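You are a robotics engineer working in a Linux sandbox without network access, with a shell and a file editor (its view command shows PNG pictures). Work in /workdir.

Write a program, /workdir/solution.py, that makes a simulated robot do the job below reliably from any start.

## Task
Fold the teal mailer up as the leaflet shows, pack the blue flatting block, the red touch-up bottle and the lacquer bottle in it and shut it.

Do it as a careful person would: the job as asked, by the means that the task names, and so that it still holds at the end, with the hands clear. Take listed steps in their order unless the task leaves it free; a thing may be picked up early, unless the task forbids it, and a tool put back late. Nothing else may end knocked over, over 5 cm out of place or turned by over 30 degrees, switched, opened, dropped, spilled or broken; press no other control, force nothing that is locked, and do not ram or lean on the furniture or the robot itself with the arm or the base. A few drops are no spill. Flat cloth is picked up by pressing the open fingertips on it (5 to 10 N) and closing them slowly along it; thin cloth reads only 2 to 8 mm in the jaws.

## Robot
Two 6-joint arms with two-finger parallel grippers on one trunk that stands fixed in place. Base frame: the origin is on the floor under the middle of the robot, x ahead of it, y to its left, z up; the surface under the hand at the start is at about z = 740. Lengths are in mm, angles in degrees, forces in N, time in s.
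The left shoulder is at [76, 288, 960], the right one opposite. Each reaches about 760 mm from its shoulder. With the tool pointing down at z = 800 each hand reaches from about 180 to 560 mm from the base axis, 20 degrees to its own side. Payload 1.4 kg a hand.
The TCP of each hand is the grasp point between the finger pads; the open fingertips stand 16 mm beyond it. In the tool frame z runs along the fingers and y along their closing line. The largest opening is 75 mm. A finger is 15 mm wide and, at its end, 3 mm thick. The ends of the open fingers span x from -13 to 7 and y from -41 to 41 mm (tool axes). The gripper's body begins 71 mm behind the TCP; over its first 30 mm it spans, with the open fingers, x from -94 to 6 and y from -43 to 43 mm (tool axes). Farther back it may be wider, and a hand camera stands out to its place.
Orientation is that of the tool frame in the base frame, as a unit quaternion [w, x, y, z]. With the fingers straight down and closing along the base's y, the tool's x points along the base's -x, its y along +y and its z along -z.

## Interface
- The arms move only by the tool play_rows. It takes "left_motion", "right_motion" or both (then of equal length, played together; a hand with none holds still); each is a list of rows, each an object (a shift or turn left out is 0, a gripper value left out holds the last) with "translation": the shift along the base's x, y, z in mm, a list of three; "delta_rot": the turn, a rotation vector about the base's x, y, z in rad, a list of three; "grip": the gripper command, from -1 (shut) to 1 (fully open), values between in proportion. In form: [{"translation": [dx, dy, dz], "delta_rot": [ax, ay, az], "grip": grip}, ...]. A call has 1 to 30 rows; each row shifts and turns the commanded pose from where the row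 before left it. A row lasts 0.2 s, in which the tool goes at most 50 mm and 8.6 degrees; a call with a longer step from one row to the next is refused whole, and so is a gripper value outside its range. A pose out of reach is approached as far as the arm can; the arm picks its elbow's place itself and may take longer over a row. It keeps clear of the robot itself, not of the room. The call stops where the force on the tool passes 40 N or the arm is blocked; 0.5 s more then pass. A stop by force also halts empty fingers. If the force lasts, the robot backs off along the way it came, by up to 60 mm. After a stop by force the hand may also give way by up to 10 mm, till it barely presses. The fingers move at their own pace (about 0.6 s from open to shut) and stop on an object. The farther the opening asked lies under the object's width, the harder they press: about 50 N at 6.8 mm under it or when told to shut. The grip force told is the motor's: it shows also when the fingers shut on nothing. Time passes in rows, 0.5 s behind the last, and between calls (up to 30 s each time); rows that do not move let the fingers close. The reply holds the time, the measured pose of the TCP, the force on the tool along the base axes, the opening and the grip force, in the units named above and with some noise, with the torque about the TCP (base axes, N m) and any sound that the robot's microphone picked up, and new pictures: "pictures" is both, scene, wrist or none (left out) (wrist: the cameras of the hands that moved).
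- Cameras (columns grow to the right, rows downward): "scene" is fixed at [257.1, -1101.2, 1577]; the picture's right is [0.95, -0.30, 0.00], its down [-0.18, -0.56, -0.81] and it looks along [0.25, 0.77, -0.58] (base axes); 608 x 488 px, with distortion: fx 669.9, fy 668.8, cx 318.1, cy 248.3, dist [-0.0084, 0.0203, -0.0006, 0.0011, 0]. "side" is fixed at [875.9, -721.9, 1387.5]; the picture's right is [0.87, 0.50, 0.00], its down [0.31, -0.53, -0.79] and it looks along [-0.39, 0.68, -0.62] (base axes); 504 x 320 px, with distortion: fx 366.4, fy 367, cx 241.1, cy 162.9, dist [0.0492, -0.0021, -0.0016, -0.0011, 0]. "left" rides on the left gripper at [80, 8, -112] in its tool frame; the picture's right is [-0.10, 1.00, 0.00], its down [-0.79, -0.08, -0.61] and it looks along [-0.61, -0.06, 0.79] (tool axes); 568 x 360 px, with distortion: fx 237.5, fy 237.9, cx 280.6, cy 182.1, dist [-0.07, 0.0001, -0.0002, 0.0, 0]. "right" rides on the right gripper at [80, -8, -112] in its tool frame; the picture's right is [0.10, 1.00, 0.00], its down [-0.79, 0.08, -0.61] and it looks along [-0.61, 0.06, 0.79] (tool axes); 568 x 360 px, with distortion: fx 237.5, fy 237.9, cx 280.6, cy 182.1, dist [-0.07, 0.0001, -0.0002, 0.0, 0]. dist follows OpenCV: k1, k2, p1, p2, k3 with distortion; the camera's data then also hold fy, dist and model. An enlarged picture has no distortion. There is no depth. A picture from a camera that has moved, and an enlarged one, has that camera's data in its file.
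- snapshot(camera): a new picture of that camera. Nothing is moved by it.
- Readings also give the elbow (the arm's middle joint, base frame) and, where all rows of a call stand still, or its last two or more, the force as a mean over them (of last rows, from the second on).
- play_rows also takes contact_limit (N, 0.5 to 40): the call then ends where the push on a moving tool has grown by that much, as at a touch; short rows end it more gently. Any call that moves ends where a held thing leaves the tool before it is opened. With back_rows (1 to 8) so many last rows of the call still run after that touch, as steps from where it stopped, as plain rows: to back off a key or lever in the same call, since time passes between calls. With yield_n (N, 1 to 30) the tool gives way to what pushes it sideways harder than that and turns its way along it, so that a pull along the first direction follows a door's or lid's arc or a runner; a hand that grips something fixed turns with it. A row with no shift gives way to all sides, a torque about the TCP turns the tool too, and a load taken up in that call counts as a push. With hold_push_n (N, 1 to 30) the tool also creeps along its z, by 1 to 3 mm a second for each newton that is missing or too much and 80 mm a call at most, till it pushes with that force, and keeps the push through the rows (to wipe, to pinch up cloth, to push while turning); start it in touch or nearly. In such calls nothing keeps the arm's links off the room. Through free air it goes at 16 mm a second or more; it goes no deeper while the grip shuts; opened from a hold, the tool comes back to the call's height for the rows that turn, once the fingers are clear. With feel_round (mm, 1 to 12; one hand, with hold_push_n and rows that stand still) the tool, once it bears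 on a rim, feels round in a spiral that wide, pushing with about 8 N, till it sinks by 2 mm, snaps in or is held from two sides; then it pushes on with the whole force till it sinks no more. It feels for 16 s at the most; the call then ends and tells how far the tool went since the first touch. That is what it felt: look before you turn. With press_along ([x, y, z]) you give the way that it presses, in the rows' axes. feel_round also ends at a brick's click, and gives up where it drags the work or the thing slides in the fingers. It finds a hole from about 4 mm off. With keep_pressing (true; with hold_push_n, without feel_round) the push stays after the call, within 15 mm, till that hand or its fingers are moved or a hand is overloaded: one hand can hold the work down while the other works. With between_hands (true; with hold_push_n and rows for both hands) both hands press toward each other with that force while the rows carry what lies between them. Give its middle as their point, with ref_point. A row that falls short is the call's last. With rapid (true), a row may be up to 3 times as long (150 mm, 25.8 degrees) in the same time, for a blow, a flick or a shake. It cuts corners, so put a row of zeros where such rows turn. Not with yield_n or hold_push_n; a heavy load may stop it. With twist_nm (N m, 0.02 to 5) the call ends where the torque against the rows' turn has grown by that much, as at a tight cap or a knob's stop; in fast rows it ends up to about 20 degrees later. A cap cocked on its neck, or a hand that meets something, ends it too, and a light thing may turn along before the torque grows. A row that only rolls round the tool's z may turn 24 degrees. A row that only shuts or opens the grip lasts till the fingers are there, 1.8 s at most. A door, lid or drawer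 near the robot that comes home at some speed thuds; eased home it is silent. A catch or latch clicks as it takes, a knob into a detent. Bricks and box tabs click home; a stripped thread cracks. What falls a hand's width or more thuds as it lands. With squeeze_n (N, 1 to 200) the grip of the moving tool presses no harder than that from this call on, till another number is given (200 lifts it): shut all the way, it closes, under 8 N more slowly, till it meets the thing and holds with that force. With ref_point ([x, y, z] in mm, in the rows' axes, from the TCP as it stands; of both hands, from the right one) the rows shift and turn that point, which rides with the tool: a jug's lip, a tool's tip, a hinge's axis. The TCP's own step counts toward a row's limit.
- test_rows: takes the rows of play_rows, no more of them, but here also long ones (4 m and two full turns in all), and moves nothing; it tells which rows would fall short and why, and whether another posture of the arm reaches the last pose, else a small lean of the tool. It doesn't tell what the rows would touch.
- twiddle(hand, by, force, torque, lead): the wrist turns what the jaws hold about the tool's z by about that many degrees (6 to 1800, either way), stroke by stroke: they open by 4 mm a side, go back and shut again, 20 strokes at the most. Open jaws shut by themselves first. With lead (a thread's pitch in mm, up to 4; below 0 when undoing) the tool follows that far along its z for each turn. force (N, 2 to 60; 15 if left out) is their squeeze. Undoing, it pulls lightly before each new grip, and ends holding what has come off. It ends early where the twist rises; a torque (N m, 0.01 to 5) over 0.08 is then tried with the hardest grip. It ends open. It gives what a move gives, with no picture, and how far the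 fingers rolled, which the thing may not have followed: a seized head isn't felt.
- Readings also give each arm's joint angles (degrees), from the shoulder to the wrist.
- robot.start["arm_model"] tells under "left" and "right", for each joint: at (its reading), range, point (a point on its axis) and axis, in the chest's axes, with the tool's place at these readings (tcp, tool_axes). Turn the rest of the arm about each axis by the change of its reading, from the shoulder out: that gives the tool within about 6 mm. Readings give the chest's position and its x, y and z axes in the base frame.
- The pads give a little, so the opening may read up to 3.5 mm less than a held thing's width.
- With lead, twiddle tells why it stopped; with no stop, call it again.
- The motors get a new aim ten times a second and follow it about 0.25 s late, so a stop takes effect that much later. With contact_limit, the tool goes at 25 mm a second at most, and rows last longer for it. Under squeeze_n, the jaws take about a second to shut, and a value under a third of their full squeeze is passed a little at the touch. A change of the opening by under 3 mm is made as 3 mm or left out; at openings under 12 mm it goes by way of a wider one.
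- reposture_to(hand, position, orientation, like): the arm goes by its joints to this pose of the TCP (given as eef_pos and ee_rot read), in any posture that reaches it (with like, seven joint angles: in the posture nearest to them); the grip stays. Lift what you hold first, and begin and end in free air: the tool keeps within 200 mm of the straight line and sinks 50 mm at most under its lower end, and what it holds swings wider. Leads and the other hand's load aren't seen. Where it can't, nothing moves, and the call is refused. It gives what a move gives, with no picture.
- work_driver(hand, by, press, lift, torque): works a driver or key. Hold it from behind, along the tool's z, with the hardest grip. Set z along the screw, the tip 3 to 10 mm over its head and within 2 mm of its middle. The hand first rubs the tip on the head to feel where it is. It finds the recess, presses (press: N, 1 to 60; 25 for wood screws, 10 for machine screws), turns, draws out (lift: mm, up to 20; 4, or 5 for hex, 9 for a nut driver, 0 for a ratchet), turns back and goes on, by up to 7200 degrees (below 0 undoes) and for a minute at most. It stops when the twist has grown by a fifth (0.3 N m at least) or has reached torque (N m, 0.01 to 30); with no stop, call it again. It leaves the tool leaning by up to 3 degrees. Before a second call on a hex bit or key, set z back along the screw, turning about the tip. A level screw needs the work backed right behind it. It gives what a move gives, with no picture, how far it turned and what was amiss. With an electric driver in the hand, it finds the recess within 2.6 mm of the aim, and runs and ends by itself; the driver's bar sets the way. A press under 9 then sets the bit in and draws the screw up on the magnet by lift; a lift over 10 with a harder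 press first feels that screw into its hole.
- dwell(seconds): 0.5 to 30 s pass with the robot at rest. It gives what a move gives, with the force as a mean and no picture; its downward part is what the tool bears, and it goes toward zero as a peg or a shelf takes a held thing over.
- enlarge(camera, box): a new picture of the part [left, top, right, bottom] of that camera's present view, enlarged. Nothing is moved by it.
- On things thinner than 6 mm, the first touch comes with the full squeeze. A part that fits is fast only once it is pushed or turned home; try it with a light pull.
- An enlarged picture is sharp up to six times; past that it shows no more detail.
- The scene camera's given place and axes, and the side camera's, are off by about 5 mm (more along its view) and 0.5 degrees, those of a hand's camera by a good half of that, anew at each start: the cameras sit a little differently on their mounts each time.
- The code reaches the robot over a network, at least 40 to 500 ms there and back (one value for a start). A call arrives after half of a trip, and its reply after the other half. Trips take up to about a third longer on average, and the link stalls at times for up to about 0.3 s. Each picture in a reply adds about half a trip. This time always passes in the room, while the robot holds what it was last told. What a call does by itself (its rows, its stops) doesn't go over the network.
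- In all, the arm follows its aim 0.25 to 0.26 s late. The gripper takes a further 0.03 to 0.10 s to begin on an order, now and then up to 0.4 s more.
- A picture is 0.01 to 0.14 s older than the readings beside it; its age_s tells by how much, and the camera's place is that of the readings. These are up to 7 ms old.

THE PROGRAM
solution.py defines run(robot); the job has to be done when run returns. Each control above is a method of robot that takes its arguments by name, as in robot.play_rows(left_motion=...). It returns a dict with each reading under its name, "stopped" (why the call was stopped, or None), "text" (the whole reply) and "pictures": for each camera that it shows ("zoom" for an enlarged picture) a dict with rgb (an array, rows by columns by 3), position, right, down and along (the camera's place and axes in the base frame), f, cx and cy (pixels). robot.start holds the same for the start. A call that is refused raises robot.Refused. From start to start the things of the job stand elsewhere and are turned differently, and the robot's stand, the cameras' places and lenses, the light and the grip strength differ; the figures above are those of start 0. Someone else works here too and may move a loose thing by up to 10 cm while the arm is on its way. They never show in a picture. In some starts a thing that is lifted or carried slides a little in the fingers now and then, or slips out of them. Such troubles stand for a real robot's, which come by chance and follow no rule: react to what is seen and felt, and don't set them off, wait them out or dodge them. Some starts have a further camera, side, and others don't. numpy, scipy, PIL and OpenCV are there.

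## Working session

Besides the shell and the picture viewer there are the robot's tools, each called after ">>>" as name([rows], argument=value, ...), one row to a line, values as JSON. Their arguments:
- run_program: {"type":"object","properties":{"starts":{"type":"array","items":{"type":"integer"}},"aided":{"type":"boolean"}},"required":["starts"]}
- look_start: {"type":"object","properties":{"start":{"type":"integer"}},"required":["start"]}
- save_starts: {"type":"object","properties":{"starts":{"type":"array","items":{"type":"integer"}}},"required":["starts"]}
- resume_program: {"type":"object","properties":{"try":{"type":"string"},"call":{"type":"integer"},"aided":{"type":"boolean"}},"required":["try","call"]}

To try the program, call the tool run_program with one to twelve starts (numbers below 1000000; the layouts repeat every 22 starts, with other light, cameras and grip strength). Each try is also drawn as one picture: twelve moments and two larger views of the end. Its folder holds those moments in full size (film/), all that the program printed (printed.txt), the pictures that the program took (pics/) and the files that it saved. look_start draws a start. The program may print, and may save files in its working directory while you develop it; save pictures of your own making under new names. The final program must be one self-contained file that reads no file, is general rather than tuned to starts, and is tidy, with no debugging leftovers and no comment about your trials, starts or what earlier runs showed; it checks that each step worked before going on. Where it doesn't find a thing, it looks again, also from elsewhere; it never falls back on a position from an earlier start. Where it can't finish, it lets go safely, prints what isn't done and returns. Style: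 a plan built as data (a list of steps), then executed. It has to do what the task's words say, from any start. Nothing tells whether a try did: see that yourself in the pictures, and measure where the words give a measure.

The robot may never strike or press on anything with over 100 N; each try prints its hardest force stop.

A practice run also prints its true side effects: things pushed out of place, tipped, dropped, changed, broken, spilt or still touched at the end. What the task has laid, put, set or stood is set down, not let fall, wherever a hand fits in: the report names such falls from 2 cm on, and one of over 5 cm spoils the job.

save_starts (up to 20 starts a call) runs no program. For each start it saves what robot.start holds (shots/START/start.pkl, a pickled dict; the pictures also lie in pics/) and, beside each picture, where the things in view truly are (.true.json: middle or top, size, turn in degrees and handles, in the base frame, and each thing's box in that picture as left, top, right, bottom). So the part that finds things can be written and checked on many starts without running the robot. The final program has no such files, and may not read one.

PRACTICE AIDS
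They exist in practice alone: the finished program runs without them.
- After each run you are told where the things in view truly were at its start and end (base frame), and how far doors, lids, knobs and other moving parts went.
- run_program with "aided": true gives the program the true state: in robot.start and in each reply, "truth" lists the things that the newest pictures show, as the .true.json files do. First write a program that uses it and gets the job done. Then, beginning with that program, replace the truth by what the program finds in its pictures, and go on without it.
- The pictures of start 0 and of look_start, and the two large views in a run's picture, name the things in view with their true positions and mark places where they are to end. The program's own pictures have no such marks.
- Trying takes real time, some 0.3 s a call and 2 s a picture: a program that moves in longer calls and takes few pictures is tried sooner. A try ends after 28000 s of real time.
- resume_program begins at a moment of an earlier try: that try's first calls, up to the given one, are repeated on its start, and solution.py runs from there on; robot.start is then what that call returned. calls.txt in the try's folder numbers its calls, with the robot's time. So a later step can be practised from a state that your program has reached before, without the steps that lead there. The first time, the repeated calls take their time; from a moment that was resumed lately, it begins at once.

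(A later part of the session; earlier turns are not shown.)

```bash
cd /workdir && cat src/a_geo.py src/b_arm.py
```

```text
import cv2
import numpy as np
from scipy.spatial.transform import Rotation

TABLE = 740.0
CARD = 3.0
UP = np.array([0.0, 0.0, 1.0])
TIP = np.array([0.0, 0.0, 16.0])
CORNER = np.array([5.0, 0.0, 16.0])
HANDS = ("left", "right")
OTHER = {"left": "right", "right": "left"}
OUTWARD = {"left": 1, "right": -1}


class Trouble(Exception):
    """A step did not come out as it should."""


# ---------------------------------------------------------------- geometry

def vec(*values):
    return np.array(values, float)


def unit(v):
    return np.asarray(v, float) / np.linalg.norm(v)


def sin(degrees):
    return np.sin(np.radians(degrees))


def cos(degrees):
    return np.cos(np.radians(degrees))


def wrap(degrees):
    return (degrees + 180) % 360 - 180


def heading(degrees):
    return vec(cos(degrees), sin(degrees), 0)


def bearing(v):
    return np.degrees(np.arctan2(v[1], v[0]))


def rot(rotvec):
    return cv2.Rodrigues(np.asarray(rotvec, float))[0]


def turn(axis, degrees):
    return rot(np.asarray(axis, float) * np.radians(degrees))


def rotvec(R):
    return Rotation.from_matrix(R).as_rotvec()


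def inside(polygon, points):
    a, b = polygon, np.roll(polygon, -1, 0)
    x, y = points[:, :1], points[:, 1:2]
    cut = (b[:, 0] - a[:, 0]) * (y - a[:, 1]) / (b[:, 1] - a[:, 1] + 1e-12) + a[:, 0]
    return (((a[:, 1] > y) != (b[:, 1] > y)) & (x < cut)).sum(1) % 2 == 1


# ---------------------------------------------------------------- the mailer
# Its frame lies under the middle of the floor panel: u to the right, v toward the lid, w up.

def make_panels():
    """name: (parent, point on the crease, axis that folds it inward, outline on the flat blank)"""
    def arc(u, v, radius, first, last, n):
        return [(u + radius * cos(t), v + radius * sin(t)) for t in np.linspace(first, last, n)]

    def strip(u0, u1, half0, half1):
        return [(u0, -half0), (u1, -half1), (u1, half1), (u0, half0)]

    def band(half, v0, v1):
        return [(-half, v0), (half, v0), (half, v1), (-half, v1)]

    panels = {
        "floor": (None, (0, 0), (1, 0), band(85.7, -49, 49)),
        "front": ("floor", (0, -49), (-1, 0),
                  [(-82.4, -49), (-82.4, -114)] + arc(0, -114, 11, 180, 0, 7) + [(82.4, -114), (82.4, -49)]),
        "back": ("floor", (0, 49), (1, 0), band(82.4, 49, 114)),
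        "lid": ("back", (0, 114), (1, 0), band(74.4, 114, 208.6)),
        "tuck": ("lid", (0, 208.6), (1, 0),
                 [(-69.4, 208.6), (69.4, 208.6)] + arc(45.4, 243, 24, 0, 90, 5) + arc(-45.4, 243, 24, 90, 180, 5)),
    }
    ear = [(82.4, 52), (123, 52), (126.5, 55.5), (126.5, 97), (102, 111), (82.4, 112)]
    wing = [(74.4, 117), (84, 118), (94, 122), (104, 129), (116, 140), (129.5, 156), (129.5, 182), (74.4, 202)]
    for sign, side in ((-1, "left "), (1, "right ")):
        for name, parent, outline in (
                ("front ear", "front", [(u, -v) for u, v in ear[::-1]]),
                ("back ear", "back", ear),
                ("wing", "lid", wing),
                ("outer", "floor", strip(85.7, 150.8, 50, 50)),
                ("top", side + "outer", strip(150.8, 157.5, 46, 46)),
                ("inner", side + "top", strip(157.5, 219.5, 46, 43.5))):
            panels[side + name] = (parent, (sign * outline[0][0], 0), (0, -sign),
                                   [(sign * u, v) for u, v in outline[::sign]])
    return {name: (parent, vec(*point, CARD / 2), vec(*axis, 0), np.array(outline, float))
            for name, (parent, point, axis, outline) in panels.items()}


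def make_rim(spacing=4.0):
    """Points along all outlines: their panel, place, outward direction and whether they lie on a crease."""
    rows = []
    for index, name in enumerate(NAMES):
        outline = PANELS[name][3]
        for a, b in zip(outline, np.roll(outline, -1, 0)):
            n = max(1, round(np.linalg.norm(b - a) / spacing))
            out = unit([b[1] - a[1], a[0] - b[0]])
            points = a + np.outer((np.arange(n) + 0.5) / n, b - a)
            crease = np.any([inside(PANELS[m][3], points + 0.4 * out) for m in NAMES if m != name], 0)
            rows += [(index, *point, *out, flag) for point, flag in zip(points, crease)]
    rows = np.array(rows)
    return rows[:, 0].astype(int), rows[:, 1:3], rows[:, 3:5], rows[:, 5] > 0


def hangs_on(name, crease):
    return name is not None and (name == crease or hangs_on(PANELS[name][0], crease))


PANELS = make_panels()
NAMES = list(PANELS)
CREASES = NAMES[1:]
RIM_PANEL, RIM_POINT, RIM_OUT, RIM_CREASE = make_rim()
HANGS_ON = np.array([[hangs_on(name, crease) for crease in CREASES] for name in NAMES])


class Mailer:
    """Its state: place (3), tilt about x and y, yaw, then the angle of every crease (mm, degrees)."""
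    KEYS = ["x", "y", "z", "tilt x", "tilt y", "yaw"] + CREASES

    def __init__(self, state):
        self.state = np.array(state, float)
        self.p = self.state[:3]
        self.R = rot(np.radians([state[3], state[4], 0])) @ turn(UP, state[5])
        self.u, self.v = self.R[:, 0], self.R[:, 1]

    @classmethod
    def lying(cls, x, y, yaw):
        return cls([x, y, TABLE, 0, 0, yaw] + [0] * len(CREASES))

    def __getitem__(self, key):
        return self.state[self.KEYS.index(key)]

    def at(self, u, v, w=0.0):
        return self.p + self.R @ vec(u, v, w)

    def local(self, points):
        return (points - self.p) @ self.R

    def frames(self):
        frames = {"floor": (self.R, self.p)}
        for name, angle in zip(CREASES, self.state[6:]):
            parent, point, axis, _ = PANELS[name]
            R, p = frames[parent]
            fold = turn(axis, angle)
            frames[name] = (R @ fold, p + R @ (point - fold @ point))
        return frames

    def on(self, panel, u, v, w=CARD / 2):
        """Where a point of the flat blank is now."""
        R, p = self.frames()[panel]
        return p + R @ vec(u, v, w)


# ---------------------------------------------------------------- the arms

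class Arm:
    """One arm's kinematics, and the errors between its readings and where the hand truly is.

    error: joint offsets (6, degrees), sag under its weight (6, degrees), camera mount (3 mm, 3 degrees).
    """
    JOINTS = [0, 1, 3, 4, 5, 6]
    ERROR_SPREAD = vec(1.2, 1.8, 2.2, 3, 3, 3, 0, .3, .5, .7, .3, 0, 2.2, 2.2, 2.2, .3, .3, .3)
    PLAY_SPREAD = vec(.1, .1, .12, .25, .25, .25)
    STIFFNESS = vec(80, 80, 80, 10, 10, 10)

    def __init__(self, name, start):
        model, chest = start["arm_model"][name], np.array(start["chest position"], float)
        self.name = name
        self.q0 = np.array(model["at"], float)[self.JOINTS]
        self.limits = np.array(model["range"], float)[self.JOINTS]
        self.points = np.array(model["point"], float)[self.JOINTS] + chest
        self.axes = np.array([unit(model["axis"][j]) for j in self.JOINTS])
        self.tcp = np.array(model["tcp"], float) + chest
        self.R0 = Rotation.from_matrix(np.array(model["tool_axes"]).T).as_matrix()
        self.base = vec(*self.points[0][:2], TABLE)
        self.error = np.zeros(18)
        self.read(start)
        self.resync()
        self.unsure = False

    def read(self, reply):
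        self.q = np.array(reply[self.name + "_joint angles"], float)[self.JOINTS]
        self.read_p = np.array(reply[self.name + "_eef_pos"], float)
        self.read_R = Rotation.from_quat(np.roll(reply[self.name + "_ee_rot"], -1)).as_matrix()
        self.gap = reply[self.name + "_finger_gap"]
        self.force = np.array(reply[self.name + "_force"], float)

    def resync(self):
        """After a stop the robot's command is where the hand has got to."""
        self.command, self.aim, self.aim_q = (self.read_p, self.read_R), self.pose(), self.q
        self.push, self.unsure = np.zeros(3), True

    def forward(self, q):
        R, t, points, axes = np.eye(3), np.zeros(3), [], []
        for point, axis, angle in zip(self.points, self.axes, q - self.q0):
            points.append(R @ point + t)
            axes.append(R @ axis)
            joint = turn(axis, angle)
            R, t = R @ joint, t + R @ (point - joint @ point)
        return R @ self.tcp + t, R @ self.R0, np.array(points), np.array(axes)

    def inverse(self, p, R, q=None):
        """Joint angles for a pose, and how far they keep from their limits (below zero: out of reach)."""
        q = vec(bearing(p - self.base), 40, 90, 35, 90, 0) if q is None else q
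        for _ in range(30):
            p_now, R_now, points, axes = self.forward(q)
            miss = np.r_[p - p_now, 200 * rotvec(R @ R_now.T)]
            if np.linalg.norm(miss) < 0.2:
                q = wrap(q)
                return q, np.minimum(q - self.limits[:, 0], self.limits[:, 1] - q).min()
            J = np.vstack([np.cross(axes, p_now - points).T, 200 * axes.T])
            step = np.degrees(J.T @ np.linalg.solve(J @ J.T + 9 * np.eye(6), miss))
            q = q + step * min(1, 25 / np.abs(step).max())
        return np.clip(wrap(q), *self.limits.T), -90.0

    def offsets(self, q, error):
        p, _, points, axes = self.forward(q)
        return error[:6] + error[6:12] * (np.cross(p - points, -UP) * axes).sum(1) / 400

    def drift(self, q, error, play=0):
        """The rigid motion (R, t) from the hand as read at these joint angles to the true hand."""
        p0, R0 = self.forward(q)[:2]
        p1, R1 = self.forward(q + self.offsets(q, error) + play)[:2]
        return R1 @ R0.T, p1 - R1 @ R0.T @ p0

    def pose(self):
        R, t = self.drift(self.q, self.error)
        return R @ self.read_p + t, R @ self.read_R

    def tip(self, offset=TIP):
        p, R = self.pose()
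        return p + R @ offset

    def command_for(self, p, R, push=np.zeros(3)):
        """The pose to ask for so that the hand truly goes to (p, R) while its fingertips push with a force."""
        q, margin = self.inverse(p, R, self.aim_q)
        if margin > -20:
            self.aim_q = q - self.offsets(q, self.error)
        drift, t = self.drift(self.aim_q, self.error)
        p0, R0, points, axes = self.forward(self.aim_q)
        give = np.cross(axes, p0 + R0 @ TIP - points) @ push / 1000 / self.STIFFNESS
        p1, R1 = self.forward(self.aim_q + np.degrees(give))[:2]
        return drift.T @ (p - t) + p1 - p0, R1 @ R0.T @ drift.T @ R


def tool(along, closing, camera):
    """The hand's orientation: fingers along one direction, closing along another, its camera toward a third."""
    z = unit(along)
    x = unit(np.cross(closing, z))
    x = x if x @ camera > 0 else -x
    return np.column_stack([x, np.cross(z, x), z])


def leaning(toward, tilt):
    """A direction that leans from straight down toward a level one."""
    return unit([toward[0], toward[1], 0]) * sin(tilt) - UP * cos(tilt)


def tip_at(point, R, offset=TIP):
    """The pose that puts a point of the hand (the fingertips, unless told otherwise) at a place."""
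    return point - R @ offset, R
```

```bash
cd /workdir && cat src/c_see.py src/d_fit.py
```

```text
# ---------------------------------------------------------------- pictures

class View:
    """A picture with its camera. p and R are the camera's place and axes as best known."""

    def __init__(self, name, picture, arm=None):
        self.name, self.arm = name, arm
        self.image = cv2.GaussianBlur(np.asarray(picture["rgb"], np.float32), (0, 0), 0.7)
        self.given_p = self.p = np.array(picture["position"], float)
        axes = np.column_stack([picture["right"], picture["down"], picture["along"]])
        self.given_R = self.R = Rotation.from_matrix(axes).as_matrix()
        self.f = vec(picture["f"], picture.get("fy", picture["f"]))
        self.centre = vec(picture["cx"], picture["cy"])
        self.dist = np.zeros(5) if picture.get("dist") is None else np.array(picture["dist"], float)
        self.size = vec(*self.image.shape[1::-1])
        if arm:
            self.q, self.tool_R, self.gap = arm.q, arm.read_R, arm.gap
        r, g, b = np.moveaxis(self.image, 2, 0)
        self.green = np.ascontiguousarray(g)
        self.teal = (np.minimum(g, b) - r - np.maximum(0, b - 1.15 * g)) / (r + g + b + 60)
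        bench = (r - b) / (r + g + b + 60) > 0.045
        self.label = (self.teal > 0.06).astype(np.float32) - bench
        self.coarse = None

    def project(self, points):
        d = (np.asarray(points, float) - self.p) @ self.R
        x, y = np.moveaxis(d[..., :2] / np.maximum(d[..., 2:], 1e-3), -1, 0)
        k, r2 = self.dist, np.minimum(x * x + y * y, 3.3)
        radial = 1 + k[0] * r2 + k[1] * r2 ** 2 + k[4] * r2 ** 3
        bent = np.stack([x * radial + 2 * k[2] * x * y + k[3] * (r2 + 2 * x * x),
                         y * radial + k[2] * (r2 + 2 * y * y) + 2 * k[3] * x * y], -1)
        return np.where(((d[..., 2] > 15) & (r2 < 3.2))[..., None], self.centre + self.f * bent, -1e4)

    def rays(self, pixels):
        K = np.array([[self.f[0], 0, self.centre[0]], [0, self.f[1], self.centre[1]], [0, 0, 1]])
        flat = cv2.undistortPoints(np.asarray(pixels, float).reshape(-1, 1, 2), K, self.dist)[:, 0]
        return np.c_[flat, np.ones(len(flat))] @ self.R.T

    def shows(self, pixels, border=4):
        return np.all((pixels > border) & (pixels < self.size - 1 - border), -1)

    @staticmethod
    def sample(layer, pixels):
        return cv2.remap(layer, np.asarray(pixels, np.float32), None, cv2.INTER_LINEAR)

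    def overlap(self, frames, shrink=4):
        """How much of a mailer with these panel frames would fall on teal, less what would fall on the bench."""
        size = (self.size / shrink).astype(int)
        if self.coarse is None:
            grid = np.stack(np.meshgrid(np.arange(size[0]), np.arange(size[1])), -1) * shrink
            straight = np.dstack([(grid - self.centre) / self.f, np.ones(size[::-1])])
            self.coarse = self.sample(cv2.blur(self.label, (shrink, shrink)),
                                      self.project(self.p + 100 * straight @ self.R.T))
        mask = np.zeros(size[::-1], np.uint8)
        for name, (R, p) in frames.items():
            d = (PANELS[name][3] @ R[:, :2].T + p + R[:, 2] * CARD / 2 - self.p) @ self.R
            if d[:, 2].max() > 20:
                pixels = (self.centre + self.f * d[:, :2] / np.maximum(d[:, 2:], 10)) / shrink
                cv2.fillPoly(mask, [np.round(pixels * 8).astype(np.int32)], 1, cv2.LINE_8, 3)
        return float((self.coarse * mask).sum())


def crossings(frames, eye, points):
    """For each ray from the eye and each panel: how far along it meets the panel (1: at its point)."""
    found = np.full((len(points), len(NAMES)), np.inf)
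    for index, name in enumerate(NAMES):
        R, p = frames[name]
        origin, rays = (eye - p) @ R, (points - eye) @ R
        for face in (0, CARD):
            t = (face - origin[2]) / (rays[:, 2] + 1e-9)
            met = (t > 0) & inside(PANELS[name][3], origin[:2] + t[:, None] * rays[:, :2])
            found[met, index] = np.minimum(found[met, index], t[met])
    return found


def expected_edges(frames, view):
    """The points where the picture should show the end of a teal face, against the room or against a cut edge."""
    R = np.array([frames[name][0] for name in NAMES])[RIM_PANEL]
    normal, out = R[:, :, 2], np.einsum("nij,nj->ni", R[:, :, :2], RIM_OUT)
    P = np.einsum("nij,nj->ni", R[:, :, :2], RIM_POINT) + np.array([frames[name][1] for name in NAMES])[RIM_PANEL]
    facing = ((view.p - P) * normal).sum(1) / np.linalg.norm(view.p - P, axis=1)
    P = P + normal * (facing[:, None] > 0) * CARD
    k = np.flatnonzero(view.shows(view.project(P)) & (np.abs(facing) > 0.15))
    P, out, along, panel = P[k], out[k], np.cross(normal[k], out[k]), RIM_PANEL[k]
    distance = np.linalg.norm(P - view.p, axis=1)
    ray = (P - view.p) / distance[:, None]
    across = np.cross(ray, along)
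    across *= (np.sign((across * out).sum(1)) / np.linalg.norm(across, axis=1))[:, None]
    before = crossings(frames, view.p, P - out)
    before[np.arange(len(k)), panel] = np.inf
    cut = np.where(RIM_CREASE[k], 0, CARD * np.maximum(0, -(out * ray).sum(1)))
    beyond = crossings(frames, view.p, P + across * (cut + 1.2)[:, None]).min(1, initial=np.inf)
    free = np.isinf(beyond)
    use = (before.min(1, initial=np.inf) > 1 - 2 / distance) & (free | (cut * view.f[0] / distance > 1.2) & (beyond > 1))
    pixels = view.project(P)
    n = (view.project(P + along) - pixels)[:, ::-1] * [1, -1]
    n *= (np.sign(((view.project(P + across) - pixels) * n).sum(1)) / (np.linalg.norm(n, axis=1) + 1e-9))[:, None]
    return {"P": P[use], "pixel": pixels[use], "normal": n[use], "panel": panel[use], "free": free[use]}


def find_edges(view, edges, reach):
    """How far from each expected point, along its normal, the picture has such an edge, and whether it has one."""
    if not len(edges["P"]):
        return np.zeros(0), np.zeros(0, bool)
    reach = np.broadcast_to(reach, len(edges["P"]))[:, None]
    s = np.arange(-np.ceil(reach.max()) - 2, np.ceil(reach.max()) + 2.1, 0.5)
    n = edges["normal"][:, None]
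    line = edges["pixel"][:, None] + n * s[:, None]
    beside = [line + n[..., ::-1] * [shift, -shift] for shift in (-2, 0, 2)]
    teal = np.array([view.sample(view.teal, points) for points in beside])
    green = np.array([view.sample(view.green, points) for points in beside])
    fades = (teal[..., :-6] - teal[..., 6:]).min(0)
    darkens = 0.25 * ((green[..., :-6] - green[..., 6:]) / (green[..., :-6] + 20)).min(0)
    valid = (teal[1, :, :-6] > 0.08) & view.shows(line[:, 3:-3], 3)
    score, s = np.where(edges["free"][:, None], fades, np.maximum(fades, darkens)) * valid, s[3:-3]
    peak = (score >= np.roll(score, 1, 1)) & (score > np.roll(score, -1, 1)) & (score > 0.05) & (np.abs(s) <= reach)
    peak &= np.roll(valid, 1, 1) & np.roll(valid, -1, 1)
    j = np.argmax(peak * (np.minimum(score, 0.15) + 0.05) / (1 + (s / (0.6 * reach)) ** 2), 1).clip(1, len(s) - 2)
    a, b, c = (score[np.arange(len(j)), j + k] for k in (-1, 0, 1))
    return s[j] + 0.25 * np.clip((a - c) / np.minimum(a - 2 * b + c, -1e-6), -1, 1), peak[np.arange(len(j)), j]


def find_fingertip(view, near):
    """The pixel of the dark fingertip that points up the picture near a pixel, or None."""
    x, y = np.round(near).astype(int)
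    patch = cv2.resize(view.image[y - 14:y + 16, x - 14:x + 15].max(2), None, fx=4, fy=4, interpolation=cv2.INTER_CUBIC)
    dark, light = np.percentile(patch[-24:], 12), np.median(patch[:12])
    if light < 1.6 * dark or patch[:12].min() < 0.7 * light:
        return None
    parts = cv2.connectedComponents((patch < (dark + light) / 2).astype(np.uint8))[1]
    rows, columns = np.nonzero(parts == np.bincount(parts[-4], minlength=2)[1:].argmax() + 1)
    if not len(rows) or rows.min() < 12:
        return None
    return vec(x - 14 + (columns[rows < rows.min() + 6].mean() - 1.5) / 4, y - 14 + (rows.min() - 2) / 4)


class Estimate:
    """What is known about the arms' errors, the fixed cameras and the mailer, refined with every picture."""
    PART = {"left": slice(0, 18), "right": slice(18, 36), "scene": slice(36, 42), "side": slice(42, 48),
            "left play": slice(48, 54), "right play": slice(54, 60), "mailer": slice(60, 60 + len(Mailer.KEYS))}
    EDGE_NOISE = 2.0

    def __init__(self, arms):
        self.arms = arms
        self.x = np.zeros(self.PART["mailer"].stop)
        fixed = vec(6, 6, 6, 0.5, 0.5, 0.5)
        self.cov = np.diag(np.r_[Arm.ERROR_SPREAD, Arm.ERROR_SPREAD, fixed, fixed, np.zeros(len(self.x) - 48)] ** 2)
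        self.random = np.random.default_rng(0)

    @property
    def mailer(self):
        return Mailer(self.x[self.PART["mailer"]])

    def index(self, key):
        return self.PART["mailer"].start + Mailer.KEYS.index(key)

    def spread(self, key):
        return np.sqrt(self.cov[self.index(key), self.index(key)])

    def forget(self, indices, spread):
        self.cov[indices, :] = self.cov[:, indices] = 0
        self.cov[indices, indices] = np.square(spread)

    def expect(self, key, value=None, spread=0.0):
        """Take a new guess for one of the mailer's values."""
        if value is not None:
            self.x[self.index(key)] = value
        self.forget([self.index(key)], spread)

    def suppose(self, guesses):
        """guesses {key: (value, spread)}"""
        for key, (value, spread) in guesses.items():
            self.expect(key, value, spread)

    def loosen(self, keys, spread):
        for key in keys:
            self.cov[self.index(key), self.index(key)] += spread ** 2

    def trust_cameras(self):
        self.forget(np.arange(48), 0)

    def place(self, view, x=None):
        x = self.x if x is None else x
        error = x[self.PART[view.name]]
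        if view.arm:
            R, t = view.arm.drift(view.q, error, x[self.PART[view.name + " play"]])
            view.p = R @ (view.given_p + view.tool_R @ error[12:15]) + t
            view.R = R @ rot(view.tool_R @ np.radians(error[15:])) @ view.given_R
        else:
            view.p, view.R = view.given_p + error[:3], rot(np.radians(error[3:])) @ view.given_R
        return view

    def camera_motion(self, view):
        """How the camera shifts and turns with each value."""
        motion = np.zeros((6, len(self.x)))
        self.place(view)
        p, R = view.p, view.R
        for part in [view.name] + [view.name + " play"] * bool(view.arm):
            for i in range(self.PART[part].start, self.PART[part].stop):
                if self.cov[i, i] > 0:
                    self.place(view, self.x + 0.1 * np.eye(len(self.x))[i])
                    motion[:, i] = np.r_[view.p - p, rotvec(view.R @ R.T)] / 0.1
        self.place(view)
        return motion

    def slopes(self, view, motion, mailer, frames, P, normal, panel):
        """How each edge point moves along its normal in the picture with each value."""
        pixel = view.project(P)
        G = np.stack([((view.project(P + 0.1 * axis) - pixel) * normal).sum(1) / 0.1 for axis in np.eye(3)], 1)
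        J = -np.hstack([G, np.cross(P - view.p, G)]) @ motion
        columns = [G, np.radians(np.cross(P - mailer.p, G))]
        for k, name in enumerate(CREASES):
            (R, p), (_, point, axis, _) = frames[name], PANELS[name]
            columns.append((np.radians((np.cross(R @ axis, P - p - R @ point) * G).sum(1)) * HANGS_ON[panel, k])[:, None])
        J[:, self.PART["mailer"]] = np.hstack(columns)
        return J

    def root(self):
        values, vectors = np.linalg.eigh(self.cov)
        return vectors[:, values > 1e-9] * np.sqrt(values[values > 1e-9])

    def search(self, views, motions, root, tries):
        """A rough fit by the areas of teal, for when the guess may be far off."""
        places = [(view.p, view.R) for view in views]

        def score(z):
            change = root @ z
            frames, total = Mailer((self.x + change)[self.PART["mailer"]]).frames(), 0.0
            for view, motion, (p, R) in zip(views, motions, places):
                twist = motion @ change
                view.p, view.R = p + twist[:3], rot(twist[3:]) @ R
                total += view.overlap(frames)
            return total - 0.5 * z @ z

        best = np.zeros(root.shape[1])
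        for width in (1.2, 0.8, 0.5, 0.35, 0.25, 0.15, 0.1):
            guesses = np.vstack([best, best + width * self.random.standard_normal((tries, len(best)))])
            top = guesses[np.argsort([-score(z) for z in guesses])[:5]]
            best = max([top[0], top.mean(0)], key=score)
        return best

    def fit(self, views, tries=0):
        """Bring the estimate into line with these pictures. Gives the share of expected edges found in each."""
        for hand in HANDS:
            self.x[self.PART[hand + " play"]] = 0
            self.forget(np.arange(len(self.x))[self.PART[hand + " play"]], Arm.PLAY_SPREAD)
        motions = [self.camera_motion(view) for view in views]
        root, x0 = self.root(), self.x.copy()
        z = self.search(views, motions, root, tries) if tries else np.zeros(root.shape[1])
        for width in np.array([1, 0.7, 0.45, 0.3, 0.2, 0.1, 0.05, 0]) * (1.0 if tries else 2.5):
            self.x = x0 + root @ z
            mailer = self.mailer
            frames, rows, misses, reaches, shares = mailer.frames(), [], [], [], []
            for view, motion in zip(views, motions):
                edges = expected_edges(frames, self.place(view))
                J = self.slopes(view, motion, mailer, frames, edges["P"], edges["normal"], edges["panel"]) @ root
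                reach = np.clip(width * np.linalg.norm(J, axis=1), 0, 32) + 3
                miss, found = find_edges(view, edges, reach)
                rows.append(J[found]), misses.append(miss[found]), reaches.append(reach[found])
                shares.append(found.sum() / (len(found) + 1))
            J, miss, reach = np.vstack(rows), np.concatenate(misses), np.concatenate(reaches)
            step = np.zeros(len(z))
            for soft in (1, 0.5, 0.35, 0.35):
                weight = 1 / (1 + ((miss - J @ step) / (soft * reach)) ** 2) ** 2 / (self.EDGE_NOISE * reach / 3) ** 2
                information = np.eye(len(z)) + J.T @ (J * weight[:, None])
                step = np.linalg.solve(information, J.T @ (weight * miss) - z)
            z = z + step
        self.x, self.cov = x0 + root @ z, root @ np.linalg.solve(information, root.T)
        self.share_errors()
        for view in views:
            self.place(view)
        return shares

    def fit_fingertips(self, view):
        """The fingertips in a hand's own picture tell how its camera sits on the mount."""
        points = view.arm.read_p + np.array([[5.7, s * (view.gap / 2 + 2), 16] for s in (-1, 1)]) @ view.tool_R.T
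        mount = np.arange(12, 18) + self.PART[view.name].start

        def pixels(error):
            view.p = view.given_p + view.tool_R @ error[:3]
            view.R = rot(view.tool_R @ np.radians(error[3:])) @ view.given_R
            return view.project(points)

        expected = pixels(self.x[mount])
        seen = [find_fingertip(view, pixel) for pixel in expected]
        if all(pixel is not None for pixel in seen):
            J = np.zeros((4, len(self.x)))
            J[:, mount] = np.column_stack([(pixels(self.x[mount] + 0.1 * e) - expected).ravel() / 0.1 for e in np.eye(6)])
            miss, noise = (seen - expected).ravel(), J @ self.cov @ J.T + 1.5 ** 2 * np.eye(4)
            if miss @ np.linalg.solve(noise, miss) < 20:
                gain = self.cov @ J.T @ np.linalg.inv(noise)
                self.x, self.cov = self.x + gain @ miss, self.cov - gain @ J @ self.cov
        self.share_errors()

    def share_errors(self):
        for hand in HANDS:
            self.arms[hand].error = self.x[self.PART[hand]].copy()
```

```bash
cd /workdir && cat src/e_rig.py src/f_steps.py
```

```text
# ---------------------------------------------------------------- moving and looking

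class Rig:
    """The robot, moved in true poses."""

    def __init__(self, robot):
        self.robot = robot
        self.arms = {hand: Arm(hand, robot.start) for hand in HANDS}
        self.known = Estimate(self.arms)
        self.fixed = {name: View(name, picture) for name, picture in robot.start["pictures"].items() if name not in HANDS}
        self.stopped = None

    @property
    def mailer(self):
        return self.known.mailer

    def take(self, reply):
        for arm in self.arms.values():
            if arm.name + "_eef_pos" in reply:
                arm.read(reply)
        return reply

    def line(self, hand, poses, step=35.0, swing=7.0):
        """Poses a row apart, on straight lines from the hand's present aim through the given ones."""
        (p, R), path = self.arms[hand].aim, []
        for p_next, R_next in poses:
            change = rotvec(R_next @ R.T)
            n = int(np.ceil(max(np.linalg.norm(p_next - p) / step, np.degrees(np.linalg.norm(change)) / swing, 0.5)))
            path += [(p + (p_next - p) * t, rot(change * t) @ R) for t in np.arange(1, n + 1) / n]
            p, R = p_next, R_next
        return path

    def play(self, paths, gaps=None, pushes=None, **options):
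        """Run paths {hand: poses}, together. False if it was cut short.

        gaps {hand: opening, or one for each pose}; pushes {hand: force to build up on the way and then keep}.
        """
        n = max(len(path) for path in paths.values())
        rows = {}
        for hand, path in paths.items():
            arm, gap = self.arms[hand], (gaps or {}).get(hand)
            push = (pushes or {}).get(hand)
            push = arm.push if push is None else push
            p, R = arm.command
            rows[hand] = []
            for i in range(n):
                k = (i * len(path)) // n
                p_next, R_next = arm.command_for(*path[k], arm.push + (push - arm.push) * (i + 1) / n)
                shift, change = p_next - p, rotvec(R_next @ R.T)
                shift *= min(1, 48 / (np.linalg.norm(shift) + 1e-9))
                change *= min(1, 0.147 / (np.linalg.norm(change) + 1e-9))
                row = {"translation": shift.tolist(), "delta_rot": change.tolist()}
                if gap is not None:
                    row["grip"] = float(np.clip((gap if np.isscalar(gap) else gap[k]) / 37.5 - 1, -1, 1))
                rows[hand].append(row)
                p, R = p + shift, rot(change) @ R
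            arm.command, arm.aim, arm.push = (p, R), path[-1], push
        for first in range(0, n, 30):
            try:
                reply = self.take(self.robot.play_rows(**{h + "_motion": r[first:first + 30] for h, r in rows.items()}, **options))
                self.stopped = reply["stopped"] or ("out of reach" if "out of reach" in reply["text"] else None)
            except self.robot.Refused as refusal:
                self.stopped = str(refusal)
            if self.stopped:
                for hand in paths:
                    self.arms[hand].resync()
                return False
        return True

    def move(self, hand, *poses, gap=None, push=None, step=35.0, swing=7.0, **options):
        return self.play({hand: self.line(hand, poses, step, swing)}, {hand: gap}, {hand: push}, **options)

    def bear(self, hand, push, rows=5):
        return self.play({hand: [self.arms[hand].aim] * rows}, pushes={hand: push})

    def recover(self, hand):
        """After a stop the robot's command isn't known exactly: set it anew, in free air."""
        arm = self.arms[hand]
        if getattr(arm, "unsure", False):
            p, R = arm.command_for(*arm.aim)
            self.take(self.robot.reposture_to(hand=hand, position=p.tolist(), like=np.insert(arm.q, 2, 0).tolist(),
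                                              orientation=np.roll(Rotation.from_matrix(R).as_quat(), 1).tolist()))
            arm.command, arm.unsure = (p, R), False

    def shift(self, hand, by, **options):
        p, R = self.arms[hand].aim
        return self.move(hand, (p + by, R), **options)

    def grip(self, hand, gap, **options):
        return self.play({hand: [self.arms[hand].aim] * 2}, {hand: gap}, **options)

    def wait(self, seconds):
        self.take(self.robot.dwell(seconds=seconds))

    def picture(self, name, around=None, half=300.0):
        if name in HANDS:
            reply = self.take(self.robot.snapshot(camera=name))
            return self.known.place(View(name, reply["pictures"][name], self.arms[name]))
        if around is None:
            return self.known.place(View(name, self.take(self.robot.snapshot(camera=name))["pictures"][name]))
        camera = self.known.place(self.fixed[name])
        size = camera.size / 2 * min(1, 2 * half * camera.f[0] / np.linalg.norm(around - camera.p) / camera.size[0])
        middle = np.clip(camera.project(around), size, camera.size - size)
        box = [int(round(value)) for value in np.r_[middle - size, middle + size]]
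        return self.known.place(View(name, self.take(self.robot.enlarge(camera=name, box=box))["pictures"]["zoom"]))

    def look(self, *cameras, tries=0):
        """Fit the mailer to new pictures. The arms' errors may change with it, and their aims are kept true."""
        before = {hand: arm.drift(arm.aim_q, arm.error) for hand, arm in self.arms.items()}
        views = [self.picture(name, self.mailer.at(0, 30, 40)) for name in cameras]
        self.shares = self.known.fit(views, tries)
        for hand, arm in self.arms.items():
            (R0, t0), (R1, t1), (p, R) = before[hand], arm.drift(arm.aim_q, arm.error), arm.aim
            arm.aim = (R1 @ R0.T @ (p - t0) + t1, R1 @ R0.T @ R)
        return views


# ---------------------------------------------------------------- steps
AHEAD = vec(1, 0, 0)
TOWARD_ROBOT = -AHEAD
NO_PUSH = np.zeros(3)
OVERHANG = 36


def rest_pose(hand):
    return vec(290, 330 * OUTWARD[hand], 960), tool(-UP, vec(0, 1, 0), TOWARD_ROBOT)


def reaching(arm, point, tilt, roll=0):
    """Fingers leaning away from the arm's base, the camera on the near side unless rolled."""
    out = unit([*(point - arm.base)[:2], 0])
    return tool(leaning(out, tilt), np.cross(UP, out), -out - UP) @ turn(UP, roll * OUTWARD[arm.name])


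def watching(arm, target, distance, tilt, roll):
    """A pose from which the hand's camera looks at a target."""
    R = reaching(arm, target, tilt, roll)
    return target - R @ (vec(80, 0, -112) + distance * vec(-0.61, 0, 0.79)), R


def rest(rig, *hands):
    hands = hands or HANDS
    paths = {}
    for hand in hands:
        p, R = rig.arms[hand].aim
        paths[hand] = rig.line(hand, [(vec(p[0], p[1], max(p[2], 880)), R), rest_pose(hand)])
    rig.play(paths)
    for hand in hands:
        rig.recover(hand)


def calibrate(rig, first):
    for hand in HANDS:
        arm, count = rig.arms[hand], 0
        rest(rig, OTHER[hand])
        for tilt, roll in ((0, 0), (20, 0), (15, 70), (35, 60), (15, -60)):
            for distance in (260, 320, 380, 440):
                p, R = watching(arm, rig.mailer.at(0, 40), distance, tilt, roll)
                if p[2] > TABLE + 85 and arm.inverse(p, R)[1] > 8:
                    rig.move(hand, (p, R), gap=75)
                    if first and count < 3:
                        rig.known.fit_fingertips(rig.picture(hand))
                    rig.look(hand, tries=80 if first and count < 3 else 0)
                    note(hand, tilt, roll, distance, rig.shares, arm.error[:6], arm.error[12:15], rig.mailer.state[[0, 1, 5]])
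                    count += 1
                    break
    rest(rig)


def find_bench_edge(rig, hand="left"):
    R = tool(-UP, AHEAD, vec(0, OUTWARD[hand], 0))
    xs, ys = np.arange(178, 390.0), np.arange(-150, 150.0, 3)
    rig.edge = 330.0
    for _ in range(2):
        rig.move(hand, (vec(rig.edge + 30, 90 * OUTWARD[hand], 900), R))
        view = rig.picture(hand)
        pixels = view.project(np.dstack([*np.meshgrid(xs, ys), np.full((len(ys), len(xs)), TABLE)]))
        colour, usable = view.sample(view.image, pixels), view.shows(pixels) & (view.sample(view.teal, pixels) < 0.04)
        change = np.linalg.norm(np.log(colour[:, 6:] + 15) - np.log(colour[:, :-6] + 15), axis=2)
        change = np.minimum(change, 0.6) * usable[:, 6:] * usable[:, :-6]
        profile = np.convolve(change.mean(0), np.ones(5) / 5, "same")
        rig.edge = float(xs[3 + profile.argmax()])
        note("edge", rig.edge, profile.max(), np.median(profile))
    rest(rig, hand)


def fingertip_at(arm, point):
    """Shut fingertips at a point, leaning no more than the reach asks for."""
    tilt = np.clip((np.linalg.norm((point - arm.base)[:2]) - 450) / 4, 0, 48)
    return tip_at(point, reaching(arm, point, tilt), CORNER)


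def settle(rig, hand, goal, axes=(1, 1, 1), offset=TIP, within=2.0, tries=3, step=8):
    """The soft arm stops short: ask for more till a point of the hand is at its goal."""
    for _ in range(tries):
        miss = (goal - rig.arms[hand].tip(offset)) * axes
        if np.linalg.norm(miss) < within:
            break
        rig.shift(hand, miss * min(1, 20 / np.linalg.norm(miss)), step=step)


def press_on(rig, hand, point, R, force=12, gap=0, hover=60):
    rig.move(hand, tip_at(point + hover * UP, R), gap=gap)
    rig.recover(hand)
    rig.move(hand, tip_at(point + 10 * UP, R), step=20)
    rig.move(hand, tip_at(point, R), step=4)
    rig.bear(hand, -force * UP, 6)


def lift_off(rig, hand, height=80):
    p, R = rig.arms[hand].pose()
    rig.move(hand, (p + 3 * UP, R), (p + 8 * UP, R), push=NO_PUSH)
    rig.shift(hand, (height - 8) * UP)


BALANCE = 55j
HULL = np.array([s * u + 1j * v for s in (-1, 1) for u, v in ((82, -114), (126, -100), (220, -44), (220, 44), (129, 182), (60, 262))])
PUSHES = [(s * u + 1j * v, s * du + 1j * dv) for s in (-1, 1) for u, v, du, dv in (
    (45, -114, 0, 1), (126.5, -80, -1, 0), (190, -45, 0, 1), (219.5, 22, -1, 0), (219.5, -22, -1, 0), (190, 45, 0, -1),
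    (129.5, 168, -1, 0), (105, 191, -0.34, -0.94), (69.4, 232, -1, 0), (25, 267, 0, -1))]


def spin(degrees):
    return np.exp(1j * np.radians(degrees))


def pushed(rig, middle, yaw, steps=26):
    """What pushing on an edge would do to the flat blank, 10 mm a step. Places on the bench are complex numbers here.

    For each push and step: where the fingertip is, the blank's middle and yaw, and the hand that can do it.
    """
    lever = np.repeat([point - BALANCE for point, _ in PUSHES], 3)
    normal = np.repeat([way for _, way in PUSHES], 3)
    way = 10 * normal * np.tile(spin(vec(-20, 0, 20)), len(PUSHES))
    rate = np.degrees((np.conj(lever) * way).imag / (135 ** 2 + np.abs(lever) ** 2))
    yaws = yaw + rate[:, None] * np.arange(steps + 1)
    contact = middle + spin(yaw) * lever[:, None] + np.cumsum(spin(yaws) * way[:, None], 1) - spin(yaw) * way[:, None]
    finger = contact - 6 * spin(yaws) * normal[:, None]
    finger[:, 0] -= 18 * spin(yaw) * normal
    middles = contact - spin(yaws) * lever[:, None]
    far = np.array([np.maximum.accumulate(np.abs(finger - complex(*rig.arms[hand].base[:2])), 1) for hand in HANDS])
    hull = middles[..., None] + spin(yaws)[..., None] * (HULL - BALANCE)
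    outside = np.maximum.reduce([170 - hull.real, hull.real - rig.edge - 460, np.abs(hull.imag) - 300]).max(2).clip(0)
    worse = np.maximum.accumulate((outside - outside[:, :1]).clip(0), 1)
    possible = (far.min(0) < 620) & (np.minimum.accumulate(finger.real, 1) > rig.edge + 18)
    effort = np.where(possible, 2 * worse + 0.4 * np.arange(steps + 1) + 0.1 * (far.min(0) - 500).clip(0), np.inf)
    return finger, middles, yaws, far.argmin(0), effort


def turn_blank(rig):
    """Push the flat blank round till its front faces the robot, a little way in from the edge of the bench."""
    goal = rig.edge + 114 + 55 + 35

    def miss(middle, yaw):
        return 2.5 * np.abs(wrap(yaw + 90)) + np.abs(middle - goal)

    for _ in range(12):
        m = rig.mailer
        middle = complex(*m.at(0, BALANCE.imag)[:2])
        if abs(wrap(m["yaw"] + 90)) < 14 and -25 < (middle - goal).real < 70 and abs(middle.imag) < 50:
            return
        finger, middles, yaws, hands, effort = pushed(rig, middle, m["yaw"])
        now = miss(middles, yaws) + effort
        choices = []
        for push in np.argsort(now[:, 2:].min(1))[:30]:
            for n in {2 + now[push, 2:].argmin(), 8, 16}:
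                after = pushed(rig, middles[push, n], yaws[push, n])
                then = (miss(*after[1:3]) + after[4]).min() + effort[push, n]
                choices.append((then + 0.4 * now[push, n], push, n))
        _, push, n = min(choices)
        hand = HANDS[hands[push, n]]
        arm, path = rig.arms[hand], [vec(z.real, z.imag, TABLE) for z in finger[push, :n + 1]]
        origin = middles[push, n] - spin(yaws[push, n]) * BALANCE
        note("stroke", hand, m.local(path[0]), path[0], path[-1], vec(origin.real, origin.imag, wrap(yaws[push, n])))
        rest(rig, OTHER[hand])
        touch_down(rig, {hand: path[0]})
        note(" down", arm.tip(CORNER), arm.force)
        rig.move(hand, *[fingertip_at(arm, point - 4 * UP) for point in path[1:]], step=15)
        note(" end", arm.tip(CORNER), arm.force)
        lift_off(rig, hand, 150)
        for key, value, spread in (("x", origin.real, 8 + n), ("y", origin.imag, 8 + n), ("yaw", yaws[push, n], 3 + n / 2)):
            rig.known.expect(key, value, spread)
        rig.look("left", "right", "scene", tries=60)
    raise Trouble("the blank would not turn to face the robot")


def touch_down(rig, points):
    for height, step in ((60, 35), (10, 20), (-4, 4)):
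        rig.play({hand: rig.line(hand, [fingertip_at(rig.arms[hand], point + height * UP)], step)
                  for hand, point in points.items()}, dict.fromkeys(points, 0))


def overhang_front(rig):
    """Both hands push on the side walls' far edges till the front wall stands out over the edge of the bench."""
    for _ in range(3):
        m = rig.mailer
        overhang = rig.edge - m.at(-45, -114)[0]
        note("overhang", overhang, m.state[[0, 1, 5]])
        if abs(overhang - OVERHANG) < 9 and abs(wrap(m["yaw"] + 90)) < 4:
            return
        starts = {hand: m.at(-185 * OUTWARD[hand], 45 + 24) for hand in HANDS}
        ends = {hand: vec(rig.edge - OVERHANG + 4 + 114 + 45, m["y"] + 185 * OUTWARD[hand], TABLE) for hand in HANDS}
        touch_down(rig, starts)
        level = max(min(point[0] for point in starts.values()), ends["left"][0])
        for x in (level, ends["left"][0]):
            rig.play({h: rig.line(h, [fingertip_at(rig.arms[h], vec(x + 2, ends[h][1], TABLE - 4))], 8) for h in HANDS})
        for hand in HANDS:
            settle(rig, hand, ends[hand], (1, 0, 0), vec(8, 0, 16), within=1.5)
            note(" end", rig.arms[hand].tip(CORNER), ends[hand], rig.arms[hand].force)
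        rig.play({h: rig.line(h, [(rig.arms[h].pose()[0] + by, rig.arms[h].aim[1]) for by in (vec(8, 0, 6), vec(-60, 0, 140))]) for h in HANDS})
        for key, value, spread in (("x", rig.edge - OVERHANG + 114, 6), ("y", m["y"], 15), ("yaw", -90, 3)):
            rig.known.expect(key, value, spread)
        rig.look("left", "right", "scene", tries=30)
    raise Trouble("the blank would not slide to the edge of the bench")


def lower_tip(R, gap):
    """The inner corner of the lower fingertip, in the tool's axes."""
    return vec(0, -np.sign(R[2, 1]) * gap / 2, 16)
```

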